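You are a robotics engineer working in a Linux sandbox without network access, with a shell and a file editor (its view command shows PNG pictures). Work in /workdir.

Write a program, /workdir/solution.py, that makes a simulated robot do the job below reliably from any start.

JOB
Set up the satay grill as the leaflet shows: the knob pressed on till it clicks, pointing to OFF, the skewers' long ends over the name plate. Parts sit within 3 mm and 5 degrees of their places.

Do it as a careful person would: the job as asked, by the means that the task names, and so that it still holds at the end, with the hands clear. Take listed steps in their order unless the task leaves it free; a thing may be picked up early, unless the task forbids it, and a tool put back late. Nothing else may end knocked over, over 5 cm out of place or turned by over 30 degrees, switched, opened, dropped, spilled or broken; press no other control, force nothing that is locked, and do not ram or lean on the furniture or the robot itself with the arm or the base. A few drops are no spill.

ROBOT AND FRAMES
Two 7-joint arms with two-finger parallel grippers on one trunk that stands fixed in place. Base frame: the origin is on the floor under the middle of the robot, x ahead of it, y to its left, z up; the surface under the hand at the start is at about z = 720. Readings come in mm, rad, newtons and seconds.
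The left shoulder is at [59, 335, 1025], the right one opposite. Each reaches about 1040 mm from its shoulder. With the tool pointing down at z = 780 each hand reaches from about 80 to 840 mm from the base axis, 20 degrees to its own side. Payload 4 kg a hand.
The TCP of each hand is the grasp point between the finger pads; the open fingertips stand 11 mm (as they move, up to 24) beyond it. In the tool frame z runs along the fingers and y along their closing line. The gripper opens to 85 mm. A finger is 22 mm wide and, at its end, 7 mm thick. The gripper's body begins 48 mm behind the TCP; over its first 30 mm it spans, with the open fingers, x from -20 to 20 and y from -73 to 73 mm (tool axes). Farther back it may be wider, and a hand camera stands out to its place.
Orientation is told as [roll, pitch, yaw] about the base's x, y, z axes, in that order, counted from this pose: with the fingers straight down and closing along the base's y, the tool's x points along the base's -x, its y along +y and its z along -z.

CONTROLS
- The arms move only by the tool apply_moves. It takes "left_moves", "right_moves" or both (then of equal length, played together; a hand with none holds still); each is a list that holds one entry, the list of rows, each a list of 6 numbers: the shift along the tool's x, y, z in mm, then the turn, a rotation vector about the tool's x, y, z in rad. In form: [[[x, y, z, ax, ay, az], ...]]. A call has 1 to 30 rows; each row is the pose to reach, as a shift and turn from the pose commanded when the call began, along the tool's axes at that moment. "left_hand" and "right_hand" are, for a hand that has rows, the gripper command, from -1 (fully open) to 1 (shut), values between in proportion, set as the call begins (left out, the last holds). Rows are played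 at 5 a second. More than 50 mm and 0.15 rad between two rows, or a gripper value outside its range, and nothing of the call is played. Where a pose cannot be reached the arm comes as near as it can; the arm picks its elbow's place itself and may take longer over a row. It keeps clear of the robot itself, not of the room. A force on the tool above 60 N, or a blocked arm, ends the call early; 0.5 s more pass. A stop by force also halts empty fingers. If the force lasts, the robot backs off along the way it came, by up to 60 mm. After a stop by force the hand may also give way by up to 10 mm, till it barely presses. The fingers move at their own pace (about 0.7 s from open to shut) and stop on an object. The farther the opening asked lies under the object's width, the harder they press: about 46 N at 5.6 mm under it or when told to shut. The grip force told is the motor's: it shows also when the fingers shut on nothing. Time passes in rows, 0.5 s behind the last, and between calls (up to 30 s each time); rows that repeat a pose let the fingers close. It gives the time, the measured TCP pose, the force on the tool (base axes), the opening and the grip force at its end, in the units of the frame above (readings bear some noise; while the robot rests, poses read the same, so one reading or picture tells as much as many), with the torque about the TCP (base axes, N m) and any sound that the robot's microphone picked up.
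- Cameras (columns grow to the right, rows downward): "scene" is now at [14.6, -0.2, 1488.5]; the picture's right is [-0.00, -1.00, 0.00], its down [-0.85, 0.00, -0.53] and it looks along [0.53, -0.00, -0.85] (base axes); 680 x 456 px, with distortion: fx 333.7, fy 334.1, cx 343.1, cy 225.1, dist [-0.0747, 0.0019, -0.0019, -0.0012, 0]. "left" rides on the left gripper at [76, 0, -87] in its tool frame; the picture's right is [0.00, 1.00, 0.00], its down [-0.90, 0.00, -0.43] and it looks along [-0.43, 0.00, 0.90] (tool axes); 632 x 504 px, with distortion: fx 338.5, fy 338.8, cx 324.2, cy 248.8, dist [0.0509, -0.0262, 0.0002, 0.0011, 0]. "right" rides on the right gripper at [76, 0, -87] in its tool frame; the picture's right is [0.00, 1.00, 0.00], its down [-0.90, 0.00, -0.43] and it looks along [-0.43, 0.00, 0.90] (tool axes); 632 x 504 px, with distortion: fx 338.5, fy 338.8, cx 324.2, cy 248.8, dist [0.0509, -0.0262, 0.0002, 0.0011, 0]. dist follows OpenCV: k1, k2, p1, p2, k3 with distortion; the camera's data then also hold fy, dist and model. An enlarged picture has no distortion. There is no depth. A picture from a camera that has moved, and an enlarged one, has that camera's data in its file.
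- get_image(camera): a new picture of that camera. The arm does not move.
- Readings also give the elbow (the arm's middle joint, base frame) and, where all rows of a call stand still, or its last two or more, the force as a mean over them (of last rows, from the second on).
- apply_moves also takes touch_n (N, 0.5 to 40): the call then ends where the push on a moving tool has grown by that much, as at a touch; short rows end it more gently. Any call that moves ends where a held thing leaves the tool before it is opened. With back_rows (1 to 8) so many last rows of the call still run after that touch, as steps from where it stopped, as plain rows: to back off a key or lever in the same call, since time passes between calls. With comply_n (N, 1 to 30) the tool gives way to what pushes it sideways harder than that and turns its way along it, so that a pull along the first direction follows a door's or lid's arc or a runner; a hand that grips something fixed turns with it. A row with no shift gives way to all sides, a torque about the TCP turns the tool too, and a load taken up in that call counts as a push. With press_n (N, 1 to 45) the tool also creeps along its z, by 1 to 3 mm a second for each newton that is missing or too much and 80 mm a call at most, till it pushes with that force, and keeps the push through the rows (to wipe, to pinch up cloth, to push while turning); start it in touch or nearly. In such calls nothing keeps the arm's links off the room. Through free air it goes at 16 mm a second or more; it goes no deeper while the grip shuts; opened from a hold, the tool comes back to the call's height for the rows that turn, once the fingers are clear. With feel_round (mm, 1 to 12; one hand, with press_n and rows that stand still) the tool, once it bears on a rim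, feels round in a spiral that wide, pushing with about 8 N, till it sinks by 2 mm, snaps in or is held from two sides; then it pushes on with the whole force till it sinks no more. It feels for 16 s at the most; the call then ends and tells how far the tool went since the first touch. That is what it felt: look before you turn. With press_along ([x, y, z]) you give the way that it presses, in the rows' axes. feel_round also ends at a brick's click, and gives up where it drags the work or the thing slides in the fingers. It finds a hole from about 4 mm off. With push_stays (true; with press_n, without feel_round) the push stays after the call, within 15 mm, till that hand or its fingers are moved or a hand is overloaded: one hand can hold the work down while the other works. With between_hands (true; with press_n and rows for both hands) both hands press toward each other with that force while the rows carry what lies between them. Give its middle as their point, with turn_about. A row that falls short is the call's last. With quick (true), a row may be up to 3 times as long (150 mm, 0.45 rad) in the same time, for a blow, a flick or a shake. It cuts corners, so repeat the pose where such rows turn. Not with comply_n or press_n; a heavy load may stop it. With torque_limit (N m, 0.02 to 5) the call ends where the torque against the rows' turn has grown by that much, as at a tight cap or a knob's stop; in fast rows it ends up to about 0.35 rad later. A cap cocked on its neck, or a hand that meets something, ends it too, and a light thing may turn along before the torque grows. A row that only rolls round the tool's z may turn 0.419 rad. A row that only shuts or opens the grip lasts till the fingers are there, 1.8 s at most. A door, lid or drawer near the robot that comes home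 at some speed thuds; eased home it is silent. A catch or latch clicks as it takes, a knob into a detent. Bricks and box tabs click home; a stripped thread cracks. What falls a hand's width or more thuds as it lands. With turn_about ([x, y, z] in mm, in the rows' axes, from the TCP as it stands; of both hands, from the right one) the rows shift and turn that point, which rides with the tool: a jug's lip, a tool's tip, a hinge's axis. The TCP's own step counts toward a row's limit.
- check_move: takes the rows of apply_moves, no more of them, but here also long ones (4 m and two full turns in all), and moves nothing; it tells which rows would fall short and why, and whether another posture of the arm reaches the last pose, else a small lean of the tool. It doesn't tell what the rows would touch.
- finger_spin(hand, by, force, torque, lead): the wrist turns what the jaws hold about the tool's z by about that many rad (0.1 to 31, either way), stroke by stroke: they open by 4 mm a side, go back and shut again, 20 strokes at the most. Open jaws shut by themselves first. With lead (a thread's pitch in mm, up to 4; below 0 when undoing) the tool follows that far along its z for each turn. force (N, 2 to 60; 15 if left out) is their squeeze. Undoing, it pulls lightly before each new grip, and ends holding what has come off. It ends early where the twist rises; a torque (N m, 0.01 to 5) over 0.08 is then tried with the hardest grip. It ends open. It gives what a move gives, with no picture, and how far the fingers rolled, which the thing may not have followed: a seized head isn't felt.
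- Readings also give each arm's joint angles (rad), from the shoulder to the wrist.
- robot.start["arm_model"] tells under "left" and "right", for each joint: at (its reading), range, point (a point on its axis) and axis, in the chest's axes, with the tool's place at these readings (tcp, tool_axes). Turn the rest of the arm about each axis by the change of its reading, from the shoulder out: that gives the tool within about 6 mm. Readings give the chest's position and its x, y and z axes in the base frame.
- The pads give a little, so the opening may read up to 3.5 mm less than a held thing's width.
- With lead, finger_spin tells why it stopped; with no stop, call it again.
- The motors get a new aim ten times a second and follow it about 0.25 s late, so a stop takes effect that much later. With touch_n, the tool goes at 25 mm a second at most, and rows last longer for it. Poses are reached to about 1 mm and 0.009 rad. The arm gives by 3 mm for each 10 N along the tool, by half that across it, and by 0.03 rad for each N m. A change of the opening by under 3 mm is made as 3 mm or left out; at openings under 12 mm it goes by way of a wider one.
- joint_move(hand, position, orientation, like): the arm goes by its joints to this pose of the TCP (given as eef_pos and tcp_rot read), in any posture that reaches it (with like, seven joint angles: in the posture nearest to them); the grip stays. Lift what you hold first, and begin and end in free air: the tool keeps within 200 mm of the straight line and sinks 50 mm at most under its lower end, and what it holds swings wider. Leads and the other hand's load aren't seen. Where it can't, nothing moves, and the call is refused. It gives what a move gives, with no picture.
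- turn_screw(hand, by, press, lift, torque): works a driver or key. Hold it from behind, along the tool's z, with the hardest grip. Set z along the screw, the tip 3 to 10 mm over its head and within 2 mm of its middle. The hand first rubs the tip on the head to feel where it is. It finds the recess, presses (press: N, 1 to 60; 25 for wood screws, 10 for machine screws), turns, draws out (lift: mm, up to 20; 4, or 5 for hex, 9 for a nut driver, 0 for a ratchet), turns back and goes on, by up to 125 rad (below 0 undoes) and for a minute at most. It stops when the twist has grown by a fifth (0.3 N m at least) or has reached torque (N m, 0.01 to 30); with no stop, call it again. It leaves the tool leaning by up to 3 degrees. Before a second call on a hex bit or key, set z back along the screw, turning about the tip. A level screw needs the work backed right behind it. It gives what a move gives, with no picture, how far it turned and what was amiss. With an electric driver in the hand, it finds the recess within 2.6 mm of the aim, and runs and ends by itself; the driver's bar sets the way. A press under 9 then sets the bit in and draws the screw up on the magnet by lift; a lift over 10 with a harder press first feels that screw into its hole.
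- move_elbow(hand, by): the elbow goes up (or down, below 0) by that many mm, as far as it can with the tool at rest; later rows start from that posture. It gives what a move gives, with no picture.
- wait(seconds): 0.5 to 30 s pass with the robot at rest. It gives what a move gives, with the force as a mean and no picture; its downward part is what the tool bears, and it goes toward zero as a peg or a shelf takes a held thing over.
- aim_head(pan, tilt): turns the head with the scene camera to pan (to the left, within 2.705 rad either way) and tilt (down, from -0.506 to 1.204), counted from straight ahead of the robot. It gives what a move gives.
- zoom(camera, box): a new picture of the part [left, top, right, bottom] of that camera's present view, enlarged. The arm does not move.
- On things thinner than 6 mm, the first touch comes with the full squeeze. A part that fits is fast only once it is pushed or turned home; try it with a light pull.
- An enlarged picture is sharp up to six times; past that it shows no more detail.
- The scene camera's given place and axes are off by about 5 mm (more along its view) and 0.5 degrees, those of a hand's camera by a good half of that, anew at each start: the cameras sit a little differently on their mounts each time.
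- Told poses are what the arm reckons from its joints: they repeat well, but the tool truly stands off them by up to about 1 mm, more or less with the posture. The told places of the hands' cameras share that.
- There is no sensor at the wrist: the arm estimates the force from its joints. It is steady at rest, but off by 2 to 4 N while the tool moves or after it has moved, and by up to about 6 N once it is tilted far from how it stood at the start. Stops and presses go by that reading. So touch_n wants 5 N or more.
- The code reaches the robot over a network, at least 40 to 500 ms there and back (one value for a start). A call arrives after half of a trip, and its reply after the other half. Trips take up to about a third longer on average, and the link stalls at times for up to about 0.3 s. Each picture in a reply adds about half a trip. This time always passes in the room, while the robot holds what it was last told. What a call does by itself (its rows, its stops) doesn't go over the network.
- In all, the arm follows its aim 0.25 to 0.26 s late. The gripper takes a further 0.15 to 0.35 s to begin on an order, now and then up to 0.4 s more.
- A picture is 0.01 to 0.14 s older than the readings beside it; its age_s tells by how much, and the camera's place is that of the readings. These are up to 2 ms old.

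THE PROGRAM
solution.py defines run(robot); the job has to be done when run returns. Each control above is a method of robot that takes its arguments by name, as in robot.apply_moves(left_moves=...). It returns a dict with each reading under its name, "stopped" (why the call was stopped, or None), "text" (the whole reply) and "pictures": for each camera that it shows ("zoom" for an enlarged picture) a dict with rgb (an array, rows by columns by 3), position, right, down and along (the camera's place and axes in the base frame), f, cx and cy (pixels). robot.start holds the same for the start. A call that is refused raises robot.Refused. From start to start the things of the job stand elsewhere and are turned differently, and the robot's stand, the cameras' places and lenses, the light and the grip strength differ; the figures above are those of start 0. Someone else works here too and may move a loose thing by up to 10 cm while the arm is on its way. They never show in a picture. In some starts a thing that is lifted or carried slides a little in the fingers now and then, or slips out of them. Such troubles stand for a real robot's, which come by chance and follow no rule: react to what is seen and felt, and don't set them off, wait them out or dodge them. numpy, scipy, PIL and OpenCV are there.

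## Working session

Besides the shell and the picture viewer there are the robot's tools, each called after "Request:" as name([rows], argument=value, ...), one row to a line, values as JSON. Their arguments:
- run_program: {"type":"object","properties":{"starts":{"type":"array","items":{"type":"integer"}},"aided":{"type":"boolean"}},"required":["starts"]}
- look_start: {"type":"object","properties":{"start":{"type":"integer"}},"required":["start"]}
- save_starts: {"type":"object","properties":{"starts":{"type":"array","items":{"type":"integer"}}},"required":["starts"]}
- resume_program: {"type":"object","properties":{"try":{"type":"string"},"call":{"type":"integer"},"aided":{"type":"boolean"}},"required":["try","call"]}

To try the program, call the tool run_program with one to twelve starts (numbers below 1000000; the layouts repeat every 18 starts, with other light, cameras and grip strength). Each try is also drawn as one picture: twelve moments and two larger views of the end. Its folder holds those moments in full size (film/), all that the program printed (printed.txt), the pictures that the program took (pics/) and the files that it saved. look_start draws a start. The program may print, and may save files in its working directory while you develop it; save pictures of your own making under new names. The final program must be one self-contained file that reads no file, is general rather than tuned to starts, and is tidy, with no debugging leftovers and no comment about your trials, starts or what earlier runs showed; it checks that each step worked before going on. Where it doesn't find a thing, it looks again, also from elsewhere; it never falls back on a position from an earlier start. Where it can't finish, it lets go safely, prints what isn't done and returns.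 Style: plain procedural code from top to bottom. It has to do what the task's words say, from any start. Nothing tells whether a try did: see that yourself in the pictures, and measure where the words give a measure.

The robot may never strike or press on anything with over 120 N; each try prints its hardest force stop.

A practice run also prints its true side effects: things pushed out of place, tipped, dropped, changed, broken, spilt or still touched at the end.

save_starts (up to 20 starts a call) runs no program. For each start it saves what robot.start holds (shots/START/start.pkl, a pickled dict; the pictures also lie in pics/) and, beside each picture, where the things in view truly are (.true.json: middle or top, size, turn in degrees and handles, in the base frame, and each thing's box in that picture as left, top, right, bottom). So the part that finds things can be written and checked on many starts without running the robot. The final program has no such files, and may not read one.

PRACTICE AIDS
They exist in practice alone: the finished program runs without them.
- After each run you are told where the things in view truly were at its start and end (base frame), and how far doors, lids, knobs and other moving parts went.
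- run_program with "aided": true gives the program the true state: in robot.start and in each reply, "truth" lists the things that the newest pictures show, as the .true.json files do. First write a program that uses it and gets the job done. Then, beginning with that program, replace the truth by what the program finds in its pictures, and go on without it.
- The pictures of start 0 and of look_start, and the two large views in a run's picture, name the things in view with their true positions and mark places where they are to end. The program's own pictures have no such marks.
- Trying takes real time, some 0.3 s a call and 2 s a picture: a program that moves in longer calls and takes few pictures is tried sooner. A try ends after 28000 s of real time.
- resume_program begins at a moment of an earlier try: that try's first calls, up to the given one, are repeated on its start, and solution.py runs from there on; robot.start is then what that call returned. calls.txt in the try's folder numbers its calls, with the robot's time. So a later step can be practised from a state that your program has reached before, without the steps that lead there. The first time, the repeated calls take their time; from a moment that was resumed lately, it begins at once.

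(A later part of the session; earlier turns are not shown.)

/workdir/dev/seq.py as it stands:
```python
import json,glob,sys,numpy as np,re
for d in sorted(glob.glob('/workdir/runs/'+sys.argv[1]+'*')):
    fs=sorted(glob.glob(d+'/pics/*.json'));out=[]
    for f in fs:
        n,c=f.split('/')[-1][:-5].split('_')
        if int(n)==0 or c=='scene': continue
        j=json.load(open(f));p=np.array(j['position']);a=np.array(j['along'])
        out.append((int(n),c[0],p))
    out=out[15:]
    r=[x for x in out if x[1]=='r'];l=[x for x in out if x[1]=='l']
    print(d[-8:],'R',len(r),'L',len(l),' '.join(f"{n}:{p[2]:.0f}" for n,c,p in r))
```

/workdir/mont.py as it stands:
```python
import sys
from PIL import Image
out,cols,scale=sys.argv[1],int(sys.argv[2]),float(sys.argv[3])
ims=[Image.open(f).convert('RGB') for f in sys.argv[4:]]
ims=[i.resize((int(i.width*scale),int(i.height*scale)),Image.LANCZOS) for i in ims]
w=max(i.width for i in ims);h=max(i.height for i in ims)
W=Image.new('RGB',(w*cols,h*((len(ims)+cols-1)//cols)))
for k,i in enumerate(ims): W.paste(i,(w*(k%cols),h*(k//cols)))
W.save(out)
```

View /workdir/pics/m.png

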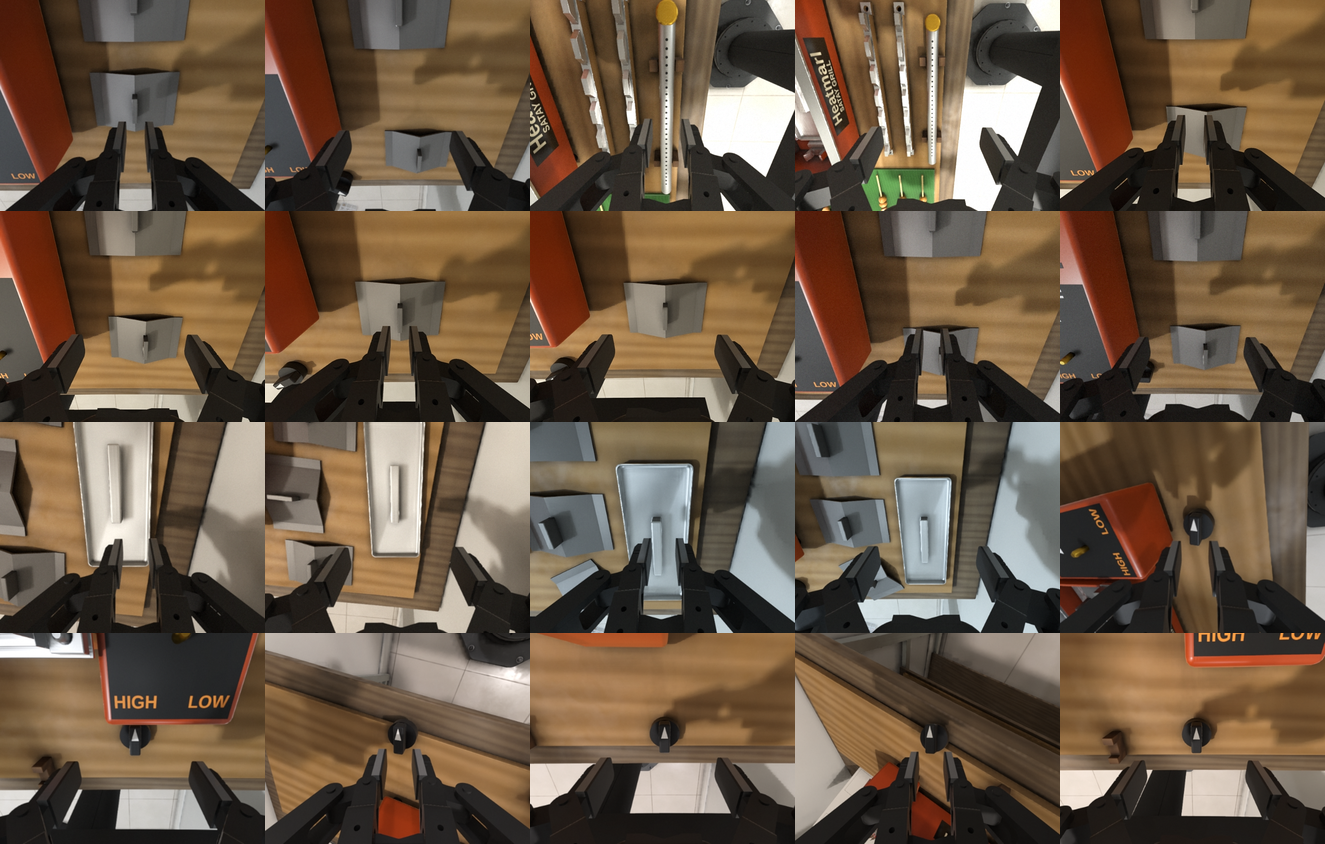

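Request:
run_program(starts=[192,193,194,195,196,197])

```text
start 192: the program ran to its end; ended at 934 s after 371 calls; force stops 0; side effects: none; picture: runs/029_start192/film.png
truly, at the start (base frame, mm): drip liner middle [554.0, -445.0, 744.0], turned -157.0 degrees; burner tube middle [439.0, 30.0, 756.0], turned -90.0 degrees; flame tent middle [475.0, -301.0, 751.0], turned 0.0 degrees; flame tent middle [585.0, -301.0, 751.0], turned 0.0 degrees; flame tent middle [718.0, -297.0, 751.0], turned -175.0 degrees; notched rail middle [526.0, 20.0, 748.0], turned -90.0 degrees; notched rail middle [483.0, 20.0, 748.0], turned -90.0 degrees; satay skewer middle [460.0, 300.0, 748.0], turned 0.0 degrees; satay skewer middle [510.0, 300.0, 748.0], turned 0.0 degrees; satay skewer middle [560.0, 300.0, 748.0], turned 0.0 degrees; satay skewer middle [610.0, 300.0, 748.0], turned 0.0 degrees; satay skewer middle [660.0, 300.0, 748.0], turned 0.0 degrees; satay skewer middle [710.0, 300.0, 748.0], turned 0.0 degrees; grill knob middle [493.0, -166.0, 749.0], turned 104.0 degrees; grill body middle [635.0, -44.0, 784.0], turned -90.0 degrees; leaf platter middle [585.0, 301.0, 737.0], turned -90.0 degrees
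truly, at the end (base frame, mm): drip liner middle [634.0, -5.0, 764.0], turned -90.0 degrees; burner tube middle [635.0, -5.0, 782.0], turned -90.0 degrees; flame tent middle [635.0, 79.0, 809.0], turned -90.0 degrees; flame tent middle [635.0, -5.0, 809.0], turned 90.0 degrees; flame tent middle [635.0, -88.0, 809.0], turned -90.0 degrees; notched rail middle [573.0, -4.0, 833.0], turned -90.0 degrees; notched rail middle [698.0, -5.0, 833.0], turned -90.0 degrees; satay skewer middle [614.0, -100.0, 837.0], turned -91.0 degrees; satay skewer middle [614.0, -60.0, 837.0], turned -90.0 degrees; satay skewer middle [615.0, -24.0, 837.0], turned -90.0 degrees; satay skewer middle [615.0, 15.0, 837.0], turned -90.0 degrees; satay skewer middle [615.0, 52.0, 837.0], turned -90.0 degrees; satay skewer middle [615.0, 90.0, 837.0], turned -91.0 degrees; grill knob middle [575.0, -177.0, 829.0], turned -90.0 degrees; leaf platter middle [585.0, 301.0, 737.0], turned -90.0 degrees; grill body middle [635.0, -44.0, 784.0], turned -90.0 degrees
Done: the grill is set up as the leaflet shows.

start 193: the program ran to its end; ended at 862 s after 330 calls; force stops 0; side effects: none; picture: runs/029_start193/film.png
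truly, at the start (base frame, mm): drip liner middle [604.0, -442.0, 744.0], turned 170.0 degrees; burner tube middle [489.0, 30.0, 756.0], turned -90.0 degrees; flame tent middle [506.0, -303.0, 751.0], turned -66.0 degrees; flame tent middle [635.0, -301.0, 751.0], turned 0.0 degrees; flame tent middle [745.0, -301.0, 751.0], turned 0.0 degrees; notched rail middle [576.0, 20.0, 748.0], turned -90.0 degrees; notched rail middle [533.0, 20.0, 748.0], turned -90.0 degrees; satay skewer middle [510.0, 300.0, 748.0], turned 0.0 degrees; satay skewer middle [560.0, 300.0, 748.0], turned 0.0 degrees; satay skewer middle [610.0, 300.0, 748.0], turned 0.0 degrees; satay skewer middle [660.0, 300.0, 748.0], turned 0.0 degrees; satay skewer middle [710.0, 300.0, 748.0], turned 0.0 degrees; satay skewer middle [760.0, 300.0, 748.0], turned 0.0 degrees; grill knob middle [488.0, -176.0, 749.0], turned -113.0 degrees; leaf platter middle [635.0, 301.0, 737.0], turned -90.0 degrees; grill body middle [685.0, -44.0, 784.0], turned -90.0 degrees
truly, at the end (base frame, mm): drip liner middle [684.0, -6.0, 764.0], turned -90.0 degrees; burner tube middle [685.0, -5.0, 782.0], turned -90.0 degrees; flame tent middle [685.0, 79.0, 809.0], turned 90.0 degrees; flame tent middle [685.0, -6.0, 809.0], turned 90.0 degrees; flame tent middle [686.0, -89.0, 809.0], turned 90.0 degrees; notched rail middle [623.0, -5.0, 833.0], turned -90.0 degrees; notched rail middle [747.0, -5.0, 833.0], turned -90.0 degrees; satay skewer middle [665.0, -99.0, 838.0], turned -90.0 degrees; satay skewer middle [664.0, -62.0, 838.0], turned -90.0 degrees; satay skewer middle [665.0, -23.0, 838.0], turned -90.0 degrees; satay skewer middle [665.0, 14.0, 838.0], turned -90.0 degrees; satay skewer middle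 [666.0, 52.0, 838.0], turned -90.0 degrees; satay skewer middle [665.0, 90.0, 837.0], turned -90.0 degrees; grill knob middle [625.0, -177.0, 829.0], turned -90.0 degrees; leaf platter middle [635.0, 301.0, 737.0], turned -90.0 degrees
Done: the grill is set up as the leaflet shows.

start 194: the program ran to its end; ended at 932 s after 346 calls; force stops 0; side effects: none; picture: runs/029_start194/film.png
truly, at the start (base frame, mm): drip liner middle [512.0, -476.0, 743.0], turned 7.0 degrees; burner tube middle [339.0, 30.0, 756.0], turned -90.0 degrees; flame tent middle [375.0, -301.0, 751.0], turned 0.0 degrees; flame tent middle [485.0, -301.0, 751.0], turned 0.0 degrees; flame tent middle [595.0, -301.0, 751.0], turned 0.0 degrees; notched rail middle [426.0, 20.0, 748.0], turned -90.0 degrees; notched rail middle [383.0, 20.0, 748.0], turned -90.0 degrees; satay skewer middle [360.0, 300.0, 748.0], turned 0.0 degrees; satay skewer middle [410.0, 300.0, 748.0], turned 0.0 degrees; satay skewer middle [460.0, 300.0, 748.0], turned 0.0 degrees; satay skewer middle [510.0, 300.0, 748.0], turned 0.0 degrees; satay skewer middle [560.0, 300.0, 748.0], turned 0.0 degrees; satay skewer middle [610.0, 300.0, 748.0], turned 0.0 degrees; grill knob middle [330.0, -173.0, 749.0], turned 159.0 degrees; grill body middle [535.0, -44.0, 784.0], turned -90.0 degrees; leaf platter middle [485.0, 301.0, 737.0], turned -90.0 degrees
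truly, at the end (base frame, mm): drip liner middle [535.0, -4.0, 764.0], turned 90.0 degrees; burner tube middle [535.0, -6.0, 782.0], turned -90.0 degrees; flame tent middle [535.0, 79.0, 809.0], turned 90.0 degrees; flame tent middle [535.0, -4.0, 809.0], turned 90.0 degrees; flame tent middle [534.0, -89.0, 809.0], turned 90.0 degrees; notched rail middle [472.0, -5.0, 833.0], turned -90.0 degrees; notched rail middle [596.0, -5.0, 833.0], turned -90.0 degrees; satay skewer middle [515.0, -100.0, 838.0], turned -90.0 degrees; satay skewer middle [516.0, -62.0, 838.0], turned -90.0 degrees; satay skewer middle [517.0, -24.0, 838.0], turned -90.0 degrees; satay skewer middle [516.0, 15.0, 838.0], turned -90.0 degrees; satay skewer middle [516.0, 52.0, 838.0], turned -90.0 degrees; satay skewer middle [515.0, 90.0, 838.0], turned -90.0 degrees; grill knob middle [475.0, -177.0, 829.0], turned -90.0 degrees; leaf platter middle [485.0, 301.0, 737.0], turned -90.0 degrees; grill body middle [535.0, -44.0, 784.0], turned -90.0 degrees
Done: the grill is set up as the leaflet shows.

start 195: the program ran to its end; ended at 812 s after 319 calls; force stops 0; side effects: none; picture: runs/029_start195/film.png
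truly, at the start (base frame, mm): drip liner middle [485.0, -425.0, 744.0], turned 0.0 degrees; burner tube middle [339.0, 30.0, 756.0], turned -90.0 degrees; flame tent middle [375.0, -301.0, 751.0], turned 0.0 degrees; flame tent middle [485.0, -301.0, 751.0], turned 0.0 degrees; flame tent middle [595.0, -301.0, 751.0], turned 0.0 degrees; notched rail middle [426.0, 20.0, 748.0], turned -90.0 degrees; notched rail middle [383.0, 20.0, 748.0], turned -90.0 degrees; satay skewer middle [360.0, 300.0, 748.0], turned 0.0 degrees; satay skewer middle [410.0, 300.0, 748.0], turned 0.0 degrees; satay skewer middle [460.0, 300.0, 748.0], turned 0.0 degrees; satay skewer middle [510.0, 300.0, 748.0], turned 0.0 degrees; satay skewer middle [560.0, 300.0, 748.0], turned 0.0 degrees; satay skewer middle [610.0, 300.0, 748.0], turned 0.0 degrees; grill knob middle [381.0, -159.0, 749.0], turned 171.0 degrees; grill body middle [535.0, -44.0, 784.0], turned -90.0 degrees; leaf platter middle [485.0, 301.0, 737.0], turned -90.0 degrees
truly, at the end (base frame, mm): drip liner middle [535.0, -4.0, 764.0], turned 90.0 degrees; burner tube middle [534.0, -5.0, 782.0], turned -90.0 degrees; flame tent middle [535.0, 79.0, 809.0], turned 90.0 degrees; flame tent middle [535.0, -6.0, 809.0], turned 90.0 degrees; flame tent middle [535.0, -89.0, 809.0], turned 90.0 degrees; notched rail middle [473.0, -5.0, 833.0], turned -90.0 degrees; notched rail middle [597.0, -6.0, 833.0], turned -90.0 degrees; satay skewer middle [514.0, -101.0, 838.0], turned -90.0 degrees; satay skewer middle [515.0, -63.0, 838.0], turned -90.0 degrees; satay skewer middle [515.0, -25.0, 838.0], turned -90.0 degrees; satay skewer middle [515.0, 14.0, 838.0], turned -90.0 degrees; satay skewer middle [516.0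, 52.0, 838.0], turned -90.0 degrees; satay skewer middle [515.0, 89.0, 838.0], turned -90.0 degrees; grill knob middle [475.0, -177.0, 829.0], turned -90.0 degrees; leaf platter middle [485.0, 301.0, 737.0], turned -90.0 degrees; grill body middle [535.0, -44.0, 784.0], turned -90.0 degrees
Done: the grill is set up as the leaflet shows.

start 196: the program ran to its end; ended at 787 s after 334 calls; force stops 0; side effects: none; picture: runs/029_start196/film.png
truly, at the start (base frame, mm): drip liner middle [535.0, -425.0, 744.0], turned 0.0 degrees; burner tube middle [389.0, 30.0, 756.0], turned -90.0 degrees; flame tent middle [425.0, -301.0, 751.0], turned 0.0 degrees; flame tent middle [535.0, -301.0, 751.0], turned 0.0 degrees; flame tent middle [645.0, -301.0, 751.0], turned 0.0 degrees; notched rail middle [476.0, 20.0, 748.0], turned -90.0 degrees; notched rail middle [433.0, 20.0, 748.0], turned -90.0 degrees; satay skewer middle [410.0, 300.0, 748.0], turned 0.0 degrees; satay skewer middle [460.0, 300.0, 748.0], turned 0.0 degrees; satay skewer middle [510.0, 300.0, 748.0], turned 0.0 degrees; satay skewer middle [560.0, 300.0, 748.0], turned 0.0 degrees; satay skewer middle [610.0, 300.0, 748.0], turned 0.0 degrees; satay skewer middle [660.0, 300.0, 748.0], turned 0.0 degrees; grill knob middle [410.0, -151.0, 749.0], turned -57.0 degrees; grill body middle [585.0, -44.0, 784.0], turned -90.0 degrees; leaf platter middle [535.0, 301.0, 737.0], turned -90.0 degrees
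truly, at the end (base frame, mm): drip liner middle [586.0, -4.0, 764.0], turned 90.0 degrees; burner tube middle [585.0, -6.0, 782.0], turned -90.0 degrees; flame tent middle [586.0, 79.0, 809.0], turned 90.0 degrees; flame tent middle [585.0, -4.0, 809.0], turned 90.0 degrees; flame tent middle [585.0, -90.0, 809.0], turned 90.0 degrees; notched rail middle [524.0, -5.0, 833.0], turned -90.0 degrees; notched rail middle [648.0, -5.0, 833.0], turned -90.0 degrees; satay skewer middle [567.0, -101.0, 837.0], turned -90.0 degrees; satay skewer middle [566.0, -62.0, 837.0], turned -90.0 degrees; satay skewer middle [567.0, -24.0, 838.0], turned -90.0 degrees; satay skewer middle [567.0, 14.0, 837.0], turned -89.0 degrees; satay skewer middle [566.0, 51.0, 838.0], turned -90.0 degrees; satay skewer middle [566.0, 90.0, 838.0], turned -90.0 degrees; grill knob middle [525.0, -177.0, 829.0], turned -90.0 degrees; leaf platter middle [535.0, 301.0, 737.0], turned -90.0 degrees; grill body middle [585.0, -44.0, 784.0], turned -90.0 degrees
Done: the grill is set up as the leaflet shows.

start 197: the program ran to its end; ended at 824 s after 339 calls; force stops 0; side effects: none; picture: runs/029_start197/film.png
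truly, at the start (base frame, mm): drip liner middle [635.0, -425.0, 744.0], turned 0.0 degrees; burner tube middle [489.0, 30.0, 756.0], turned -90.0 degrees; flame tent middle [500.0, -273.0, 751.0], turned -162.0 degrees; flame tent middle [635.0, -301.0, 751.0], turned 0.0 degrees; flame tent middle [745.0, -301.0, 751.0], turned 0.0 degrees; notched rail middle [576.0, 20.0, 748.0], turned -90.0 degrees; notched rail middle [533.0, 20.0, 748.0], turned -90.0 degrees; satay skewer middle [510.0, 300.0, 748.0], turned 0.0 degrees; satay skewer middle [560.0, 300.0, 748.0], turned 0.0 degrees; satay skewer middle [610.0, 300.0, 748.0], turned 0.0 degrees; satay skewer middle [660.0, 300.0, 748.0], turned 0.0 degrees; satay skewer middle [710.0, 300.0, 748.0], turned 0.0 degrees; satay skewer middle [760.0, 300.0, 748.0], turned 0.0 degrees; grill knob middle [474.0, -163.0, 749.0], turned -97.0 degrees
truly, at the end (base frame, mm): drip liner middle [685.0, -6.0, 764.0], turned 90.0 degrees; burner tube middle [685.0, -6.0, 782.0], turned -90.0 degrees; flame tent middle [686.0, 79.0, 809.0], turned 90.0 degrees; flame tent middle [685.0, -5.0, 809.0], turned 90.0 degrees; flame tent middle [685.0, -89.0, 809.0], turned 90.0 degrees; notched rail middle [623.0, -6.0, 833.0], turned -90.0 degrees; notched rail middle [747.0, -5.0, 833.0], turned -90.0 degrees; satay skewer middle [665.0, -100.0, 838.0], turned -90.0 degrees; satay skewer middle [665.0, -62.0, 838.0], turned -90.0 degrees; satay skewer middle [666.0, -25.0, 838.0], turned -90.0 degrees; satay skewer middle [666.0, 13.0, 837.0], turned -90.0 degrees; satay skewer middle [666.0, 51.0, 838.0], turned -90.0 degrees; satay skewer middle [665.0, 90.0, 837.0], turned -90.0 degrees; grill knob middle [625.0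, -177.0, 829.0], turned -90.0 degrees; leaf platter middle [635.0, 301.0, 737.0], turned -90.0 degrees
Done: the grill is set up as the leaflet shows.
```

```bash
cd /workdir; python3 mont.py pics/m.png 4 0.5 $(for n in 259 265 267 275 277 281 289 297; do echo runs/028_start191/pics/${n}_left.png; done); python3 dev/seq.py 029 | cut -c1-460; md5sum solution.py
```

```text
start192 R 48 L 31 57:945 61:897 67:896 70:952 78:961 81:965 84:907 91:907 94:950 96:911 103:991 105:906 109:894 116:895 118:954 128:974 130:924 133:910 141:908 144:965 152:980 154:936 157:922 164:921 166:977 173:981 175:971 179:906 188:970 192:906 197:906 203:970 206:906 211:906 214:972 222:1052 225:949 229:888 234:889 236:958 243:1041 245:890 248:895 261:910 264:903 270:903 273:964 284:983
start193 R 42 L 31 58:958 62:909 69:908 72:964 82:968 84:964 88:906 95:906 97:951 100:911 108:991 110:942 114:930 121:931 124:989 133:986 135:935 137:935 141:921 147:921 151:980 159:985 161:924 164:909 171:909 173:967 181:981 183:978 187:914 194:920 197:984 204:1058 207:950 211:890 217:890 219:958 227:1041 229:904 232:905 240:904 242:961 254:984
start194 R 45 L 31 51:898 54:900 58:889 64:890 72:937 76:896 84:896 87:953 97:964 100:965 103:907 111:906 114:948 116:905 124:990 126:922 130:908 136:907 139:966 147:981 149:923 152:908 159:908 161:967 170:981 173:923 176:908 182:909 185:966 193:982 196:958 199:895 205:894 208:959 215:1043 218:949 222:889 229:890 231:958 238:1041 240:902 243:903 250:904 252:962 260:983
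start195 R 41 L 31 49:945 53:896 59:896 62:951 70:964 73:964 77:907 83:907 85:951 87:911 94:991 97:924 100:909 108:908 111:967 118:981 120:922 124:908 129:908 132:966 140:981 142:923 145:908 151:908 153:966 162:981 165:956 168:894 175:894 177:959 186:1040 189:949 193:888 199:889 201:958 208:1042 210:928 213:904 219:904 221:964 232:983
start196 R 42 L 31 49:947 55:897 61:897 64:951 72:963 75:963 78:906 87:907 89:951 91:912 98:992 101:924 104:910 110:910 112:967 121:981 123:924 126:909 133:909 136:968 145:982 147:924 150:910 156:910 158:966 166:982 169:955 172:894 179:895 181:959 188:1053 191:948 195:888 201:890 203:957 208:957 215:1041 217:903 220:904 227:904 229:964 241:984
start197 R 41 L 31 58:958 61:909 69:910 72:966 81:967 84:964 87:906 93:906 96:952 98:911 106:991 109:885 112:876 120:878 122:936 131:972 133:935 137:921 143:921 146:978 154:984 156:923 159:908 166:908 168:966 176:980 178:978 182:914 189:920 191:986 200:1057 203:948 207:887 213:889 215:957 222:1041 224:903 227:903 234:905 236:964 246:983
12ab0675bf4d0a18609664bd1ba83258  solution.py
```

View /workdir/pics/m.png

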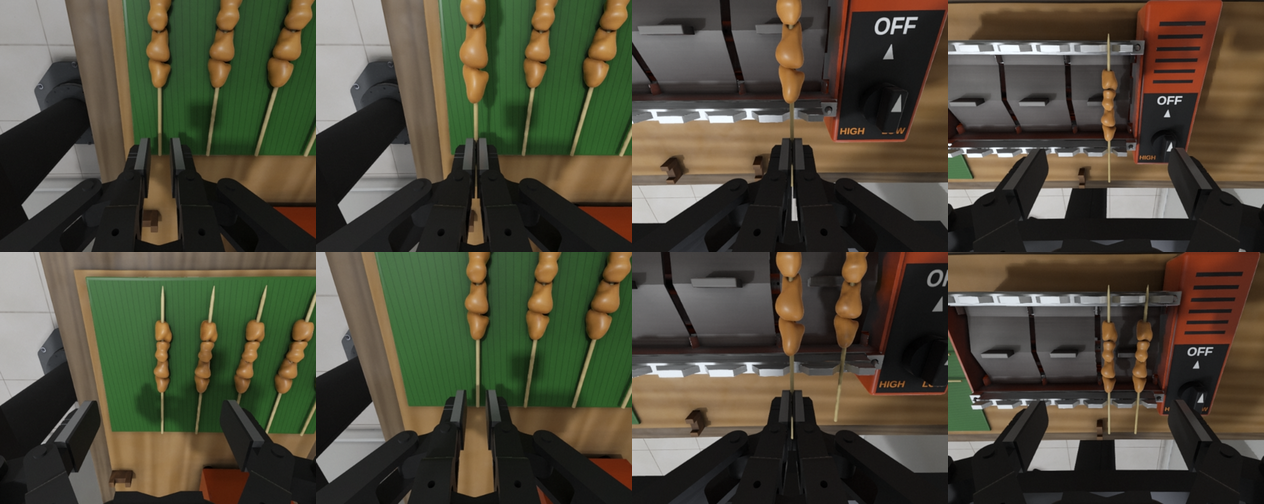

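```bash
cd /workdir; python3 mont.py pics/m.png 5 0.42 $(for n in 179 188 192 197 203; do echo runs/029_start192/pics/${n}_right.png; done) $(for n in 58 64 72; do echo runs/029_start194/pics/0${n}_right.png; done) $(for n in 203 208; do echo runs/029_start196/pics/${n}_right.png; done) $(for n in 373 380 389 400 402; do echo runs/028_start191/pics/${n}_left.png; done); cmp solution.py runs/029_start197/solution.py && cmp solution.py runs/028_start180/solution.py && echo same file
```

```text
same file
```

View /workdir/pics/m.png

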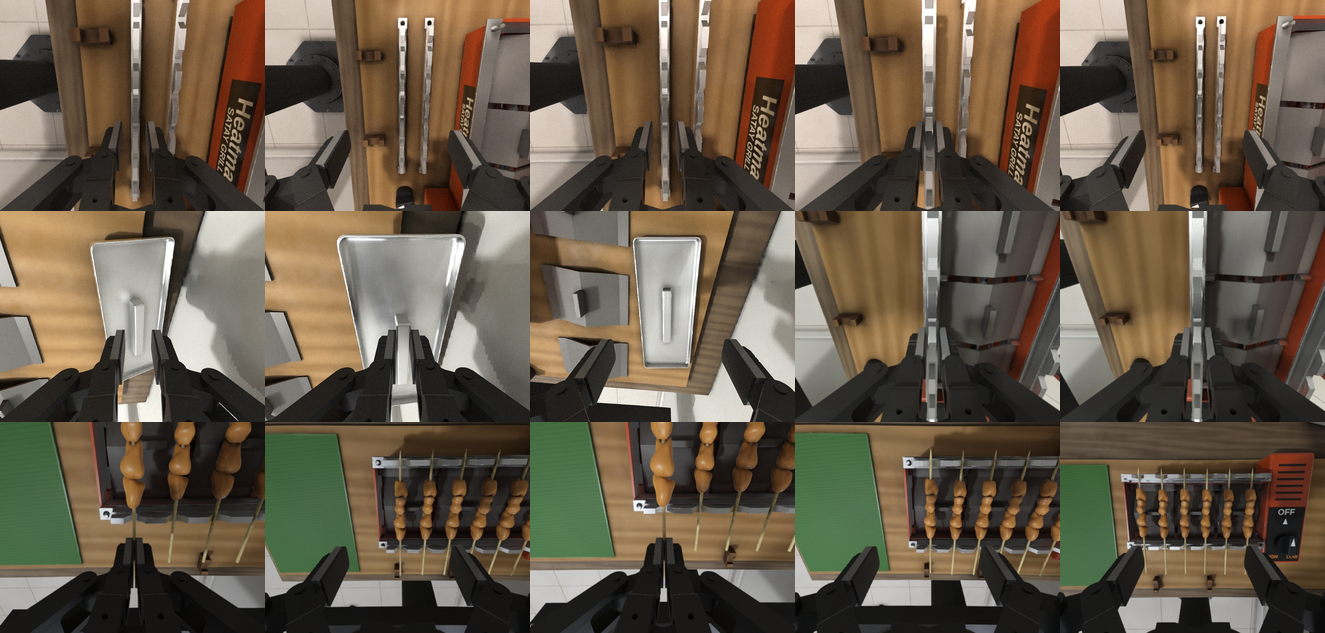

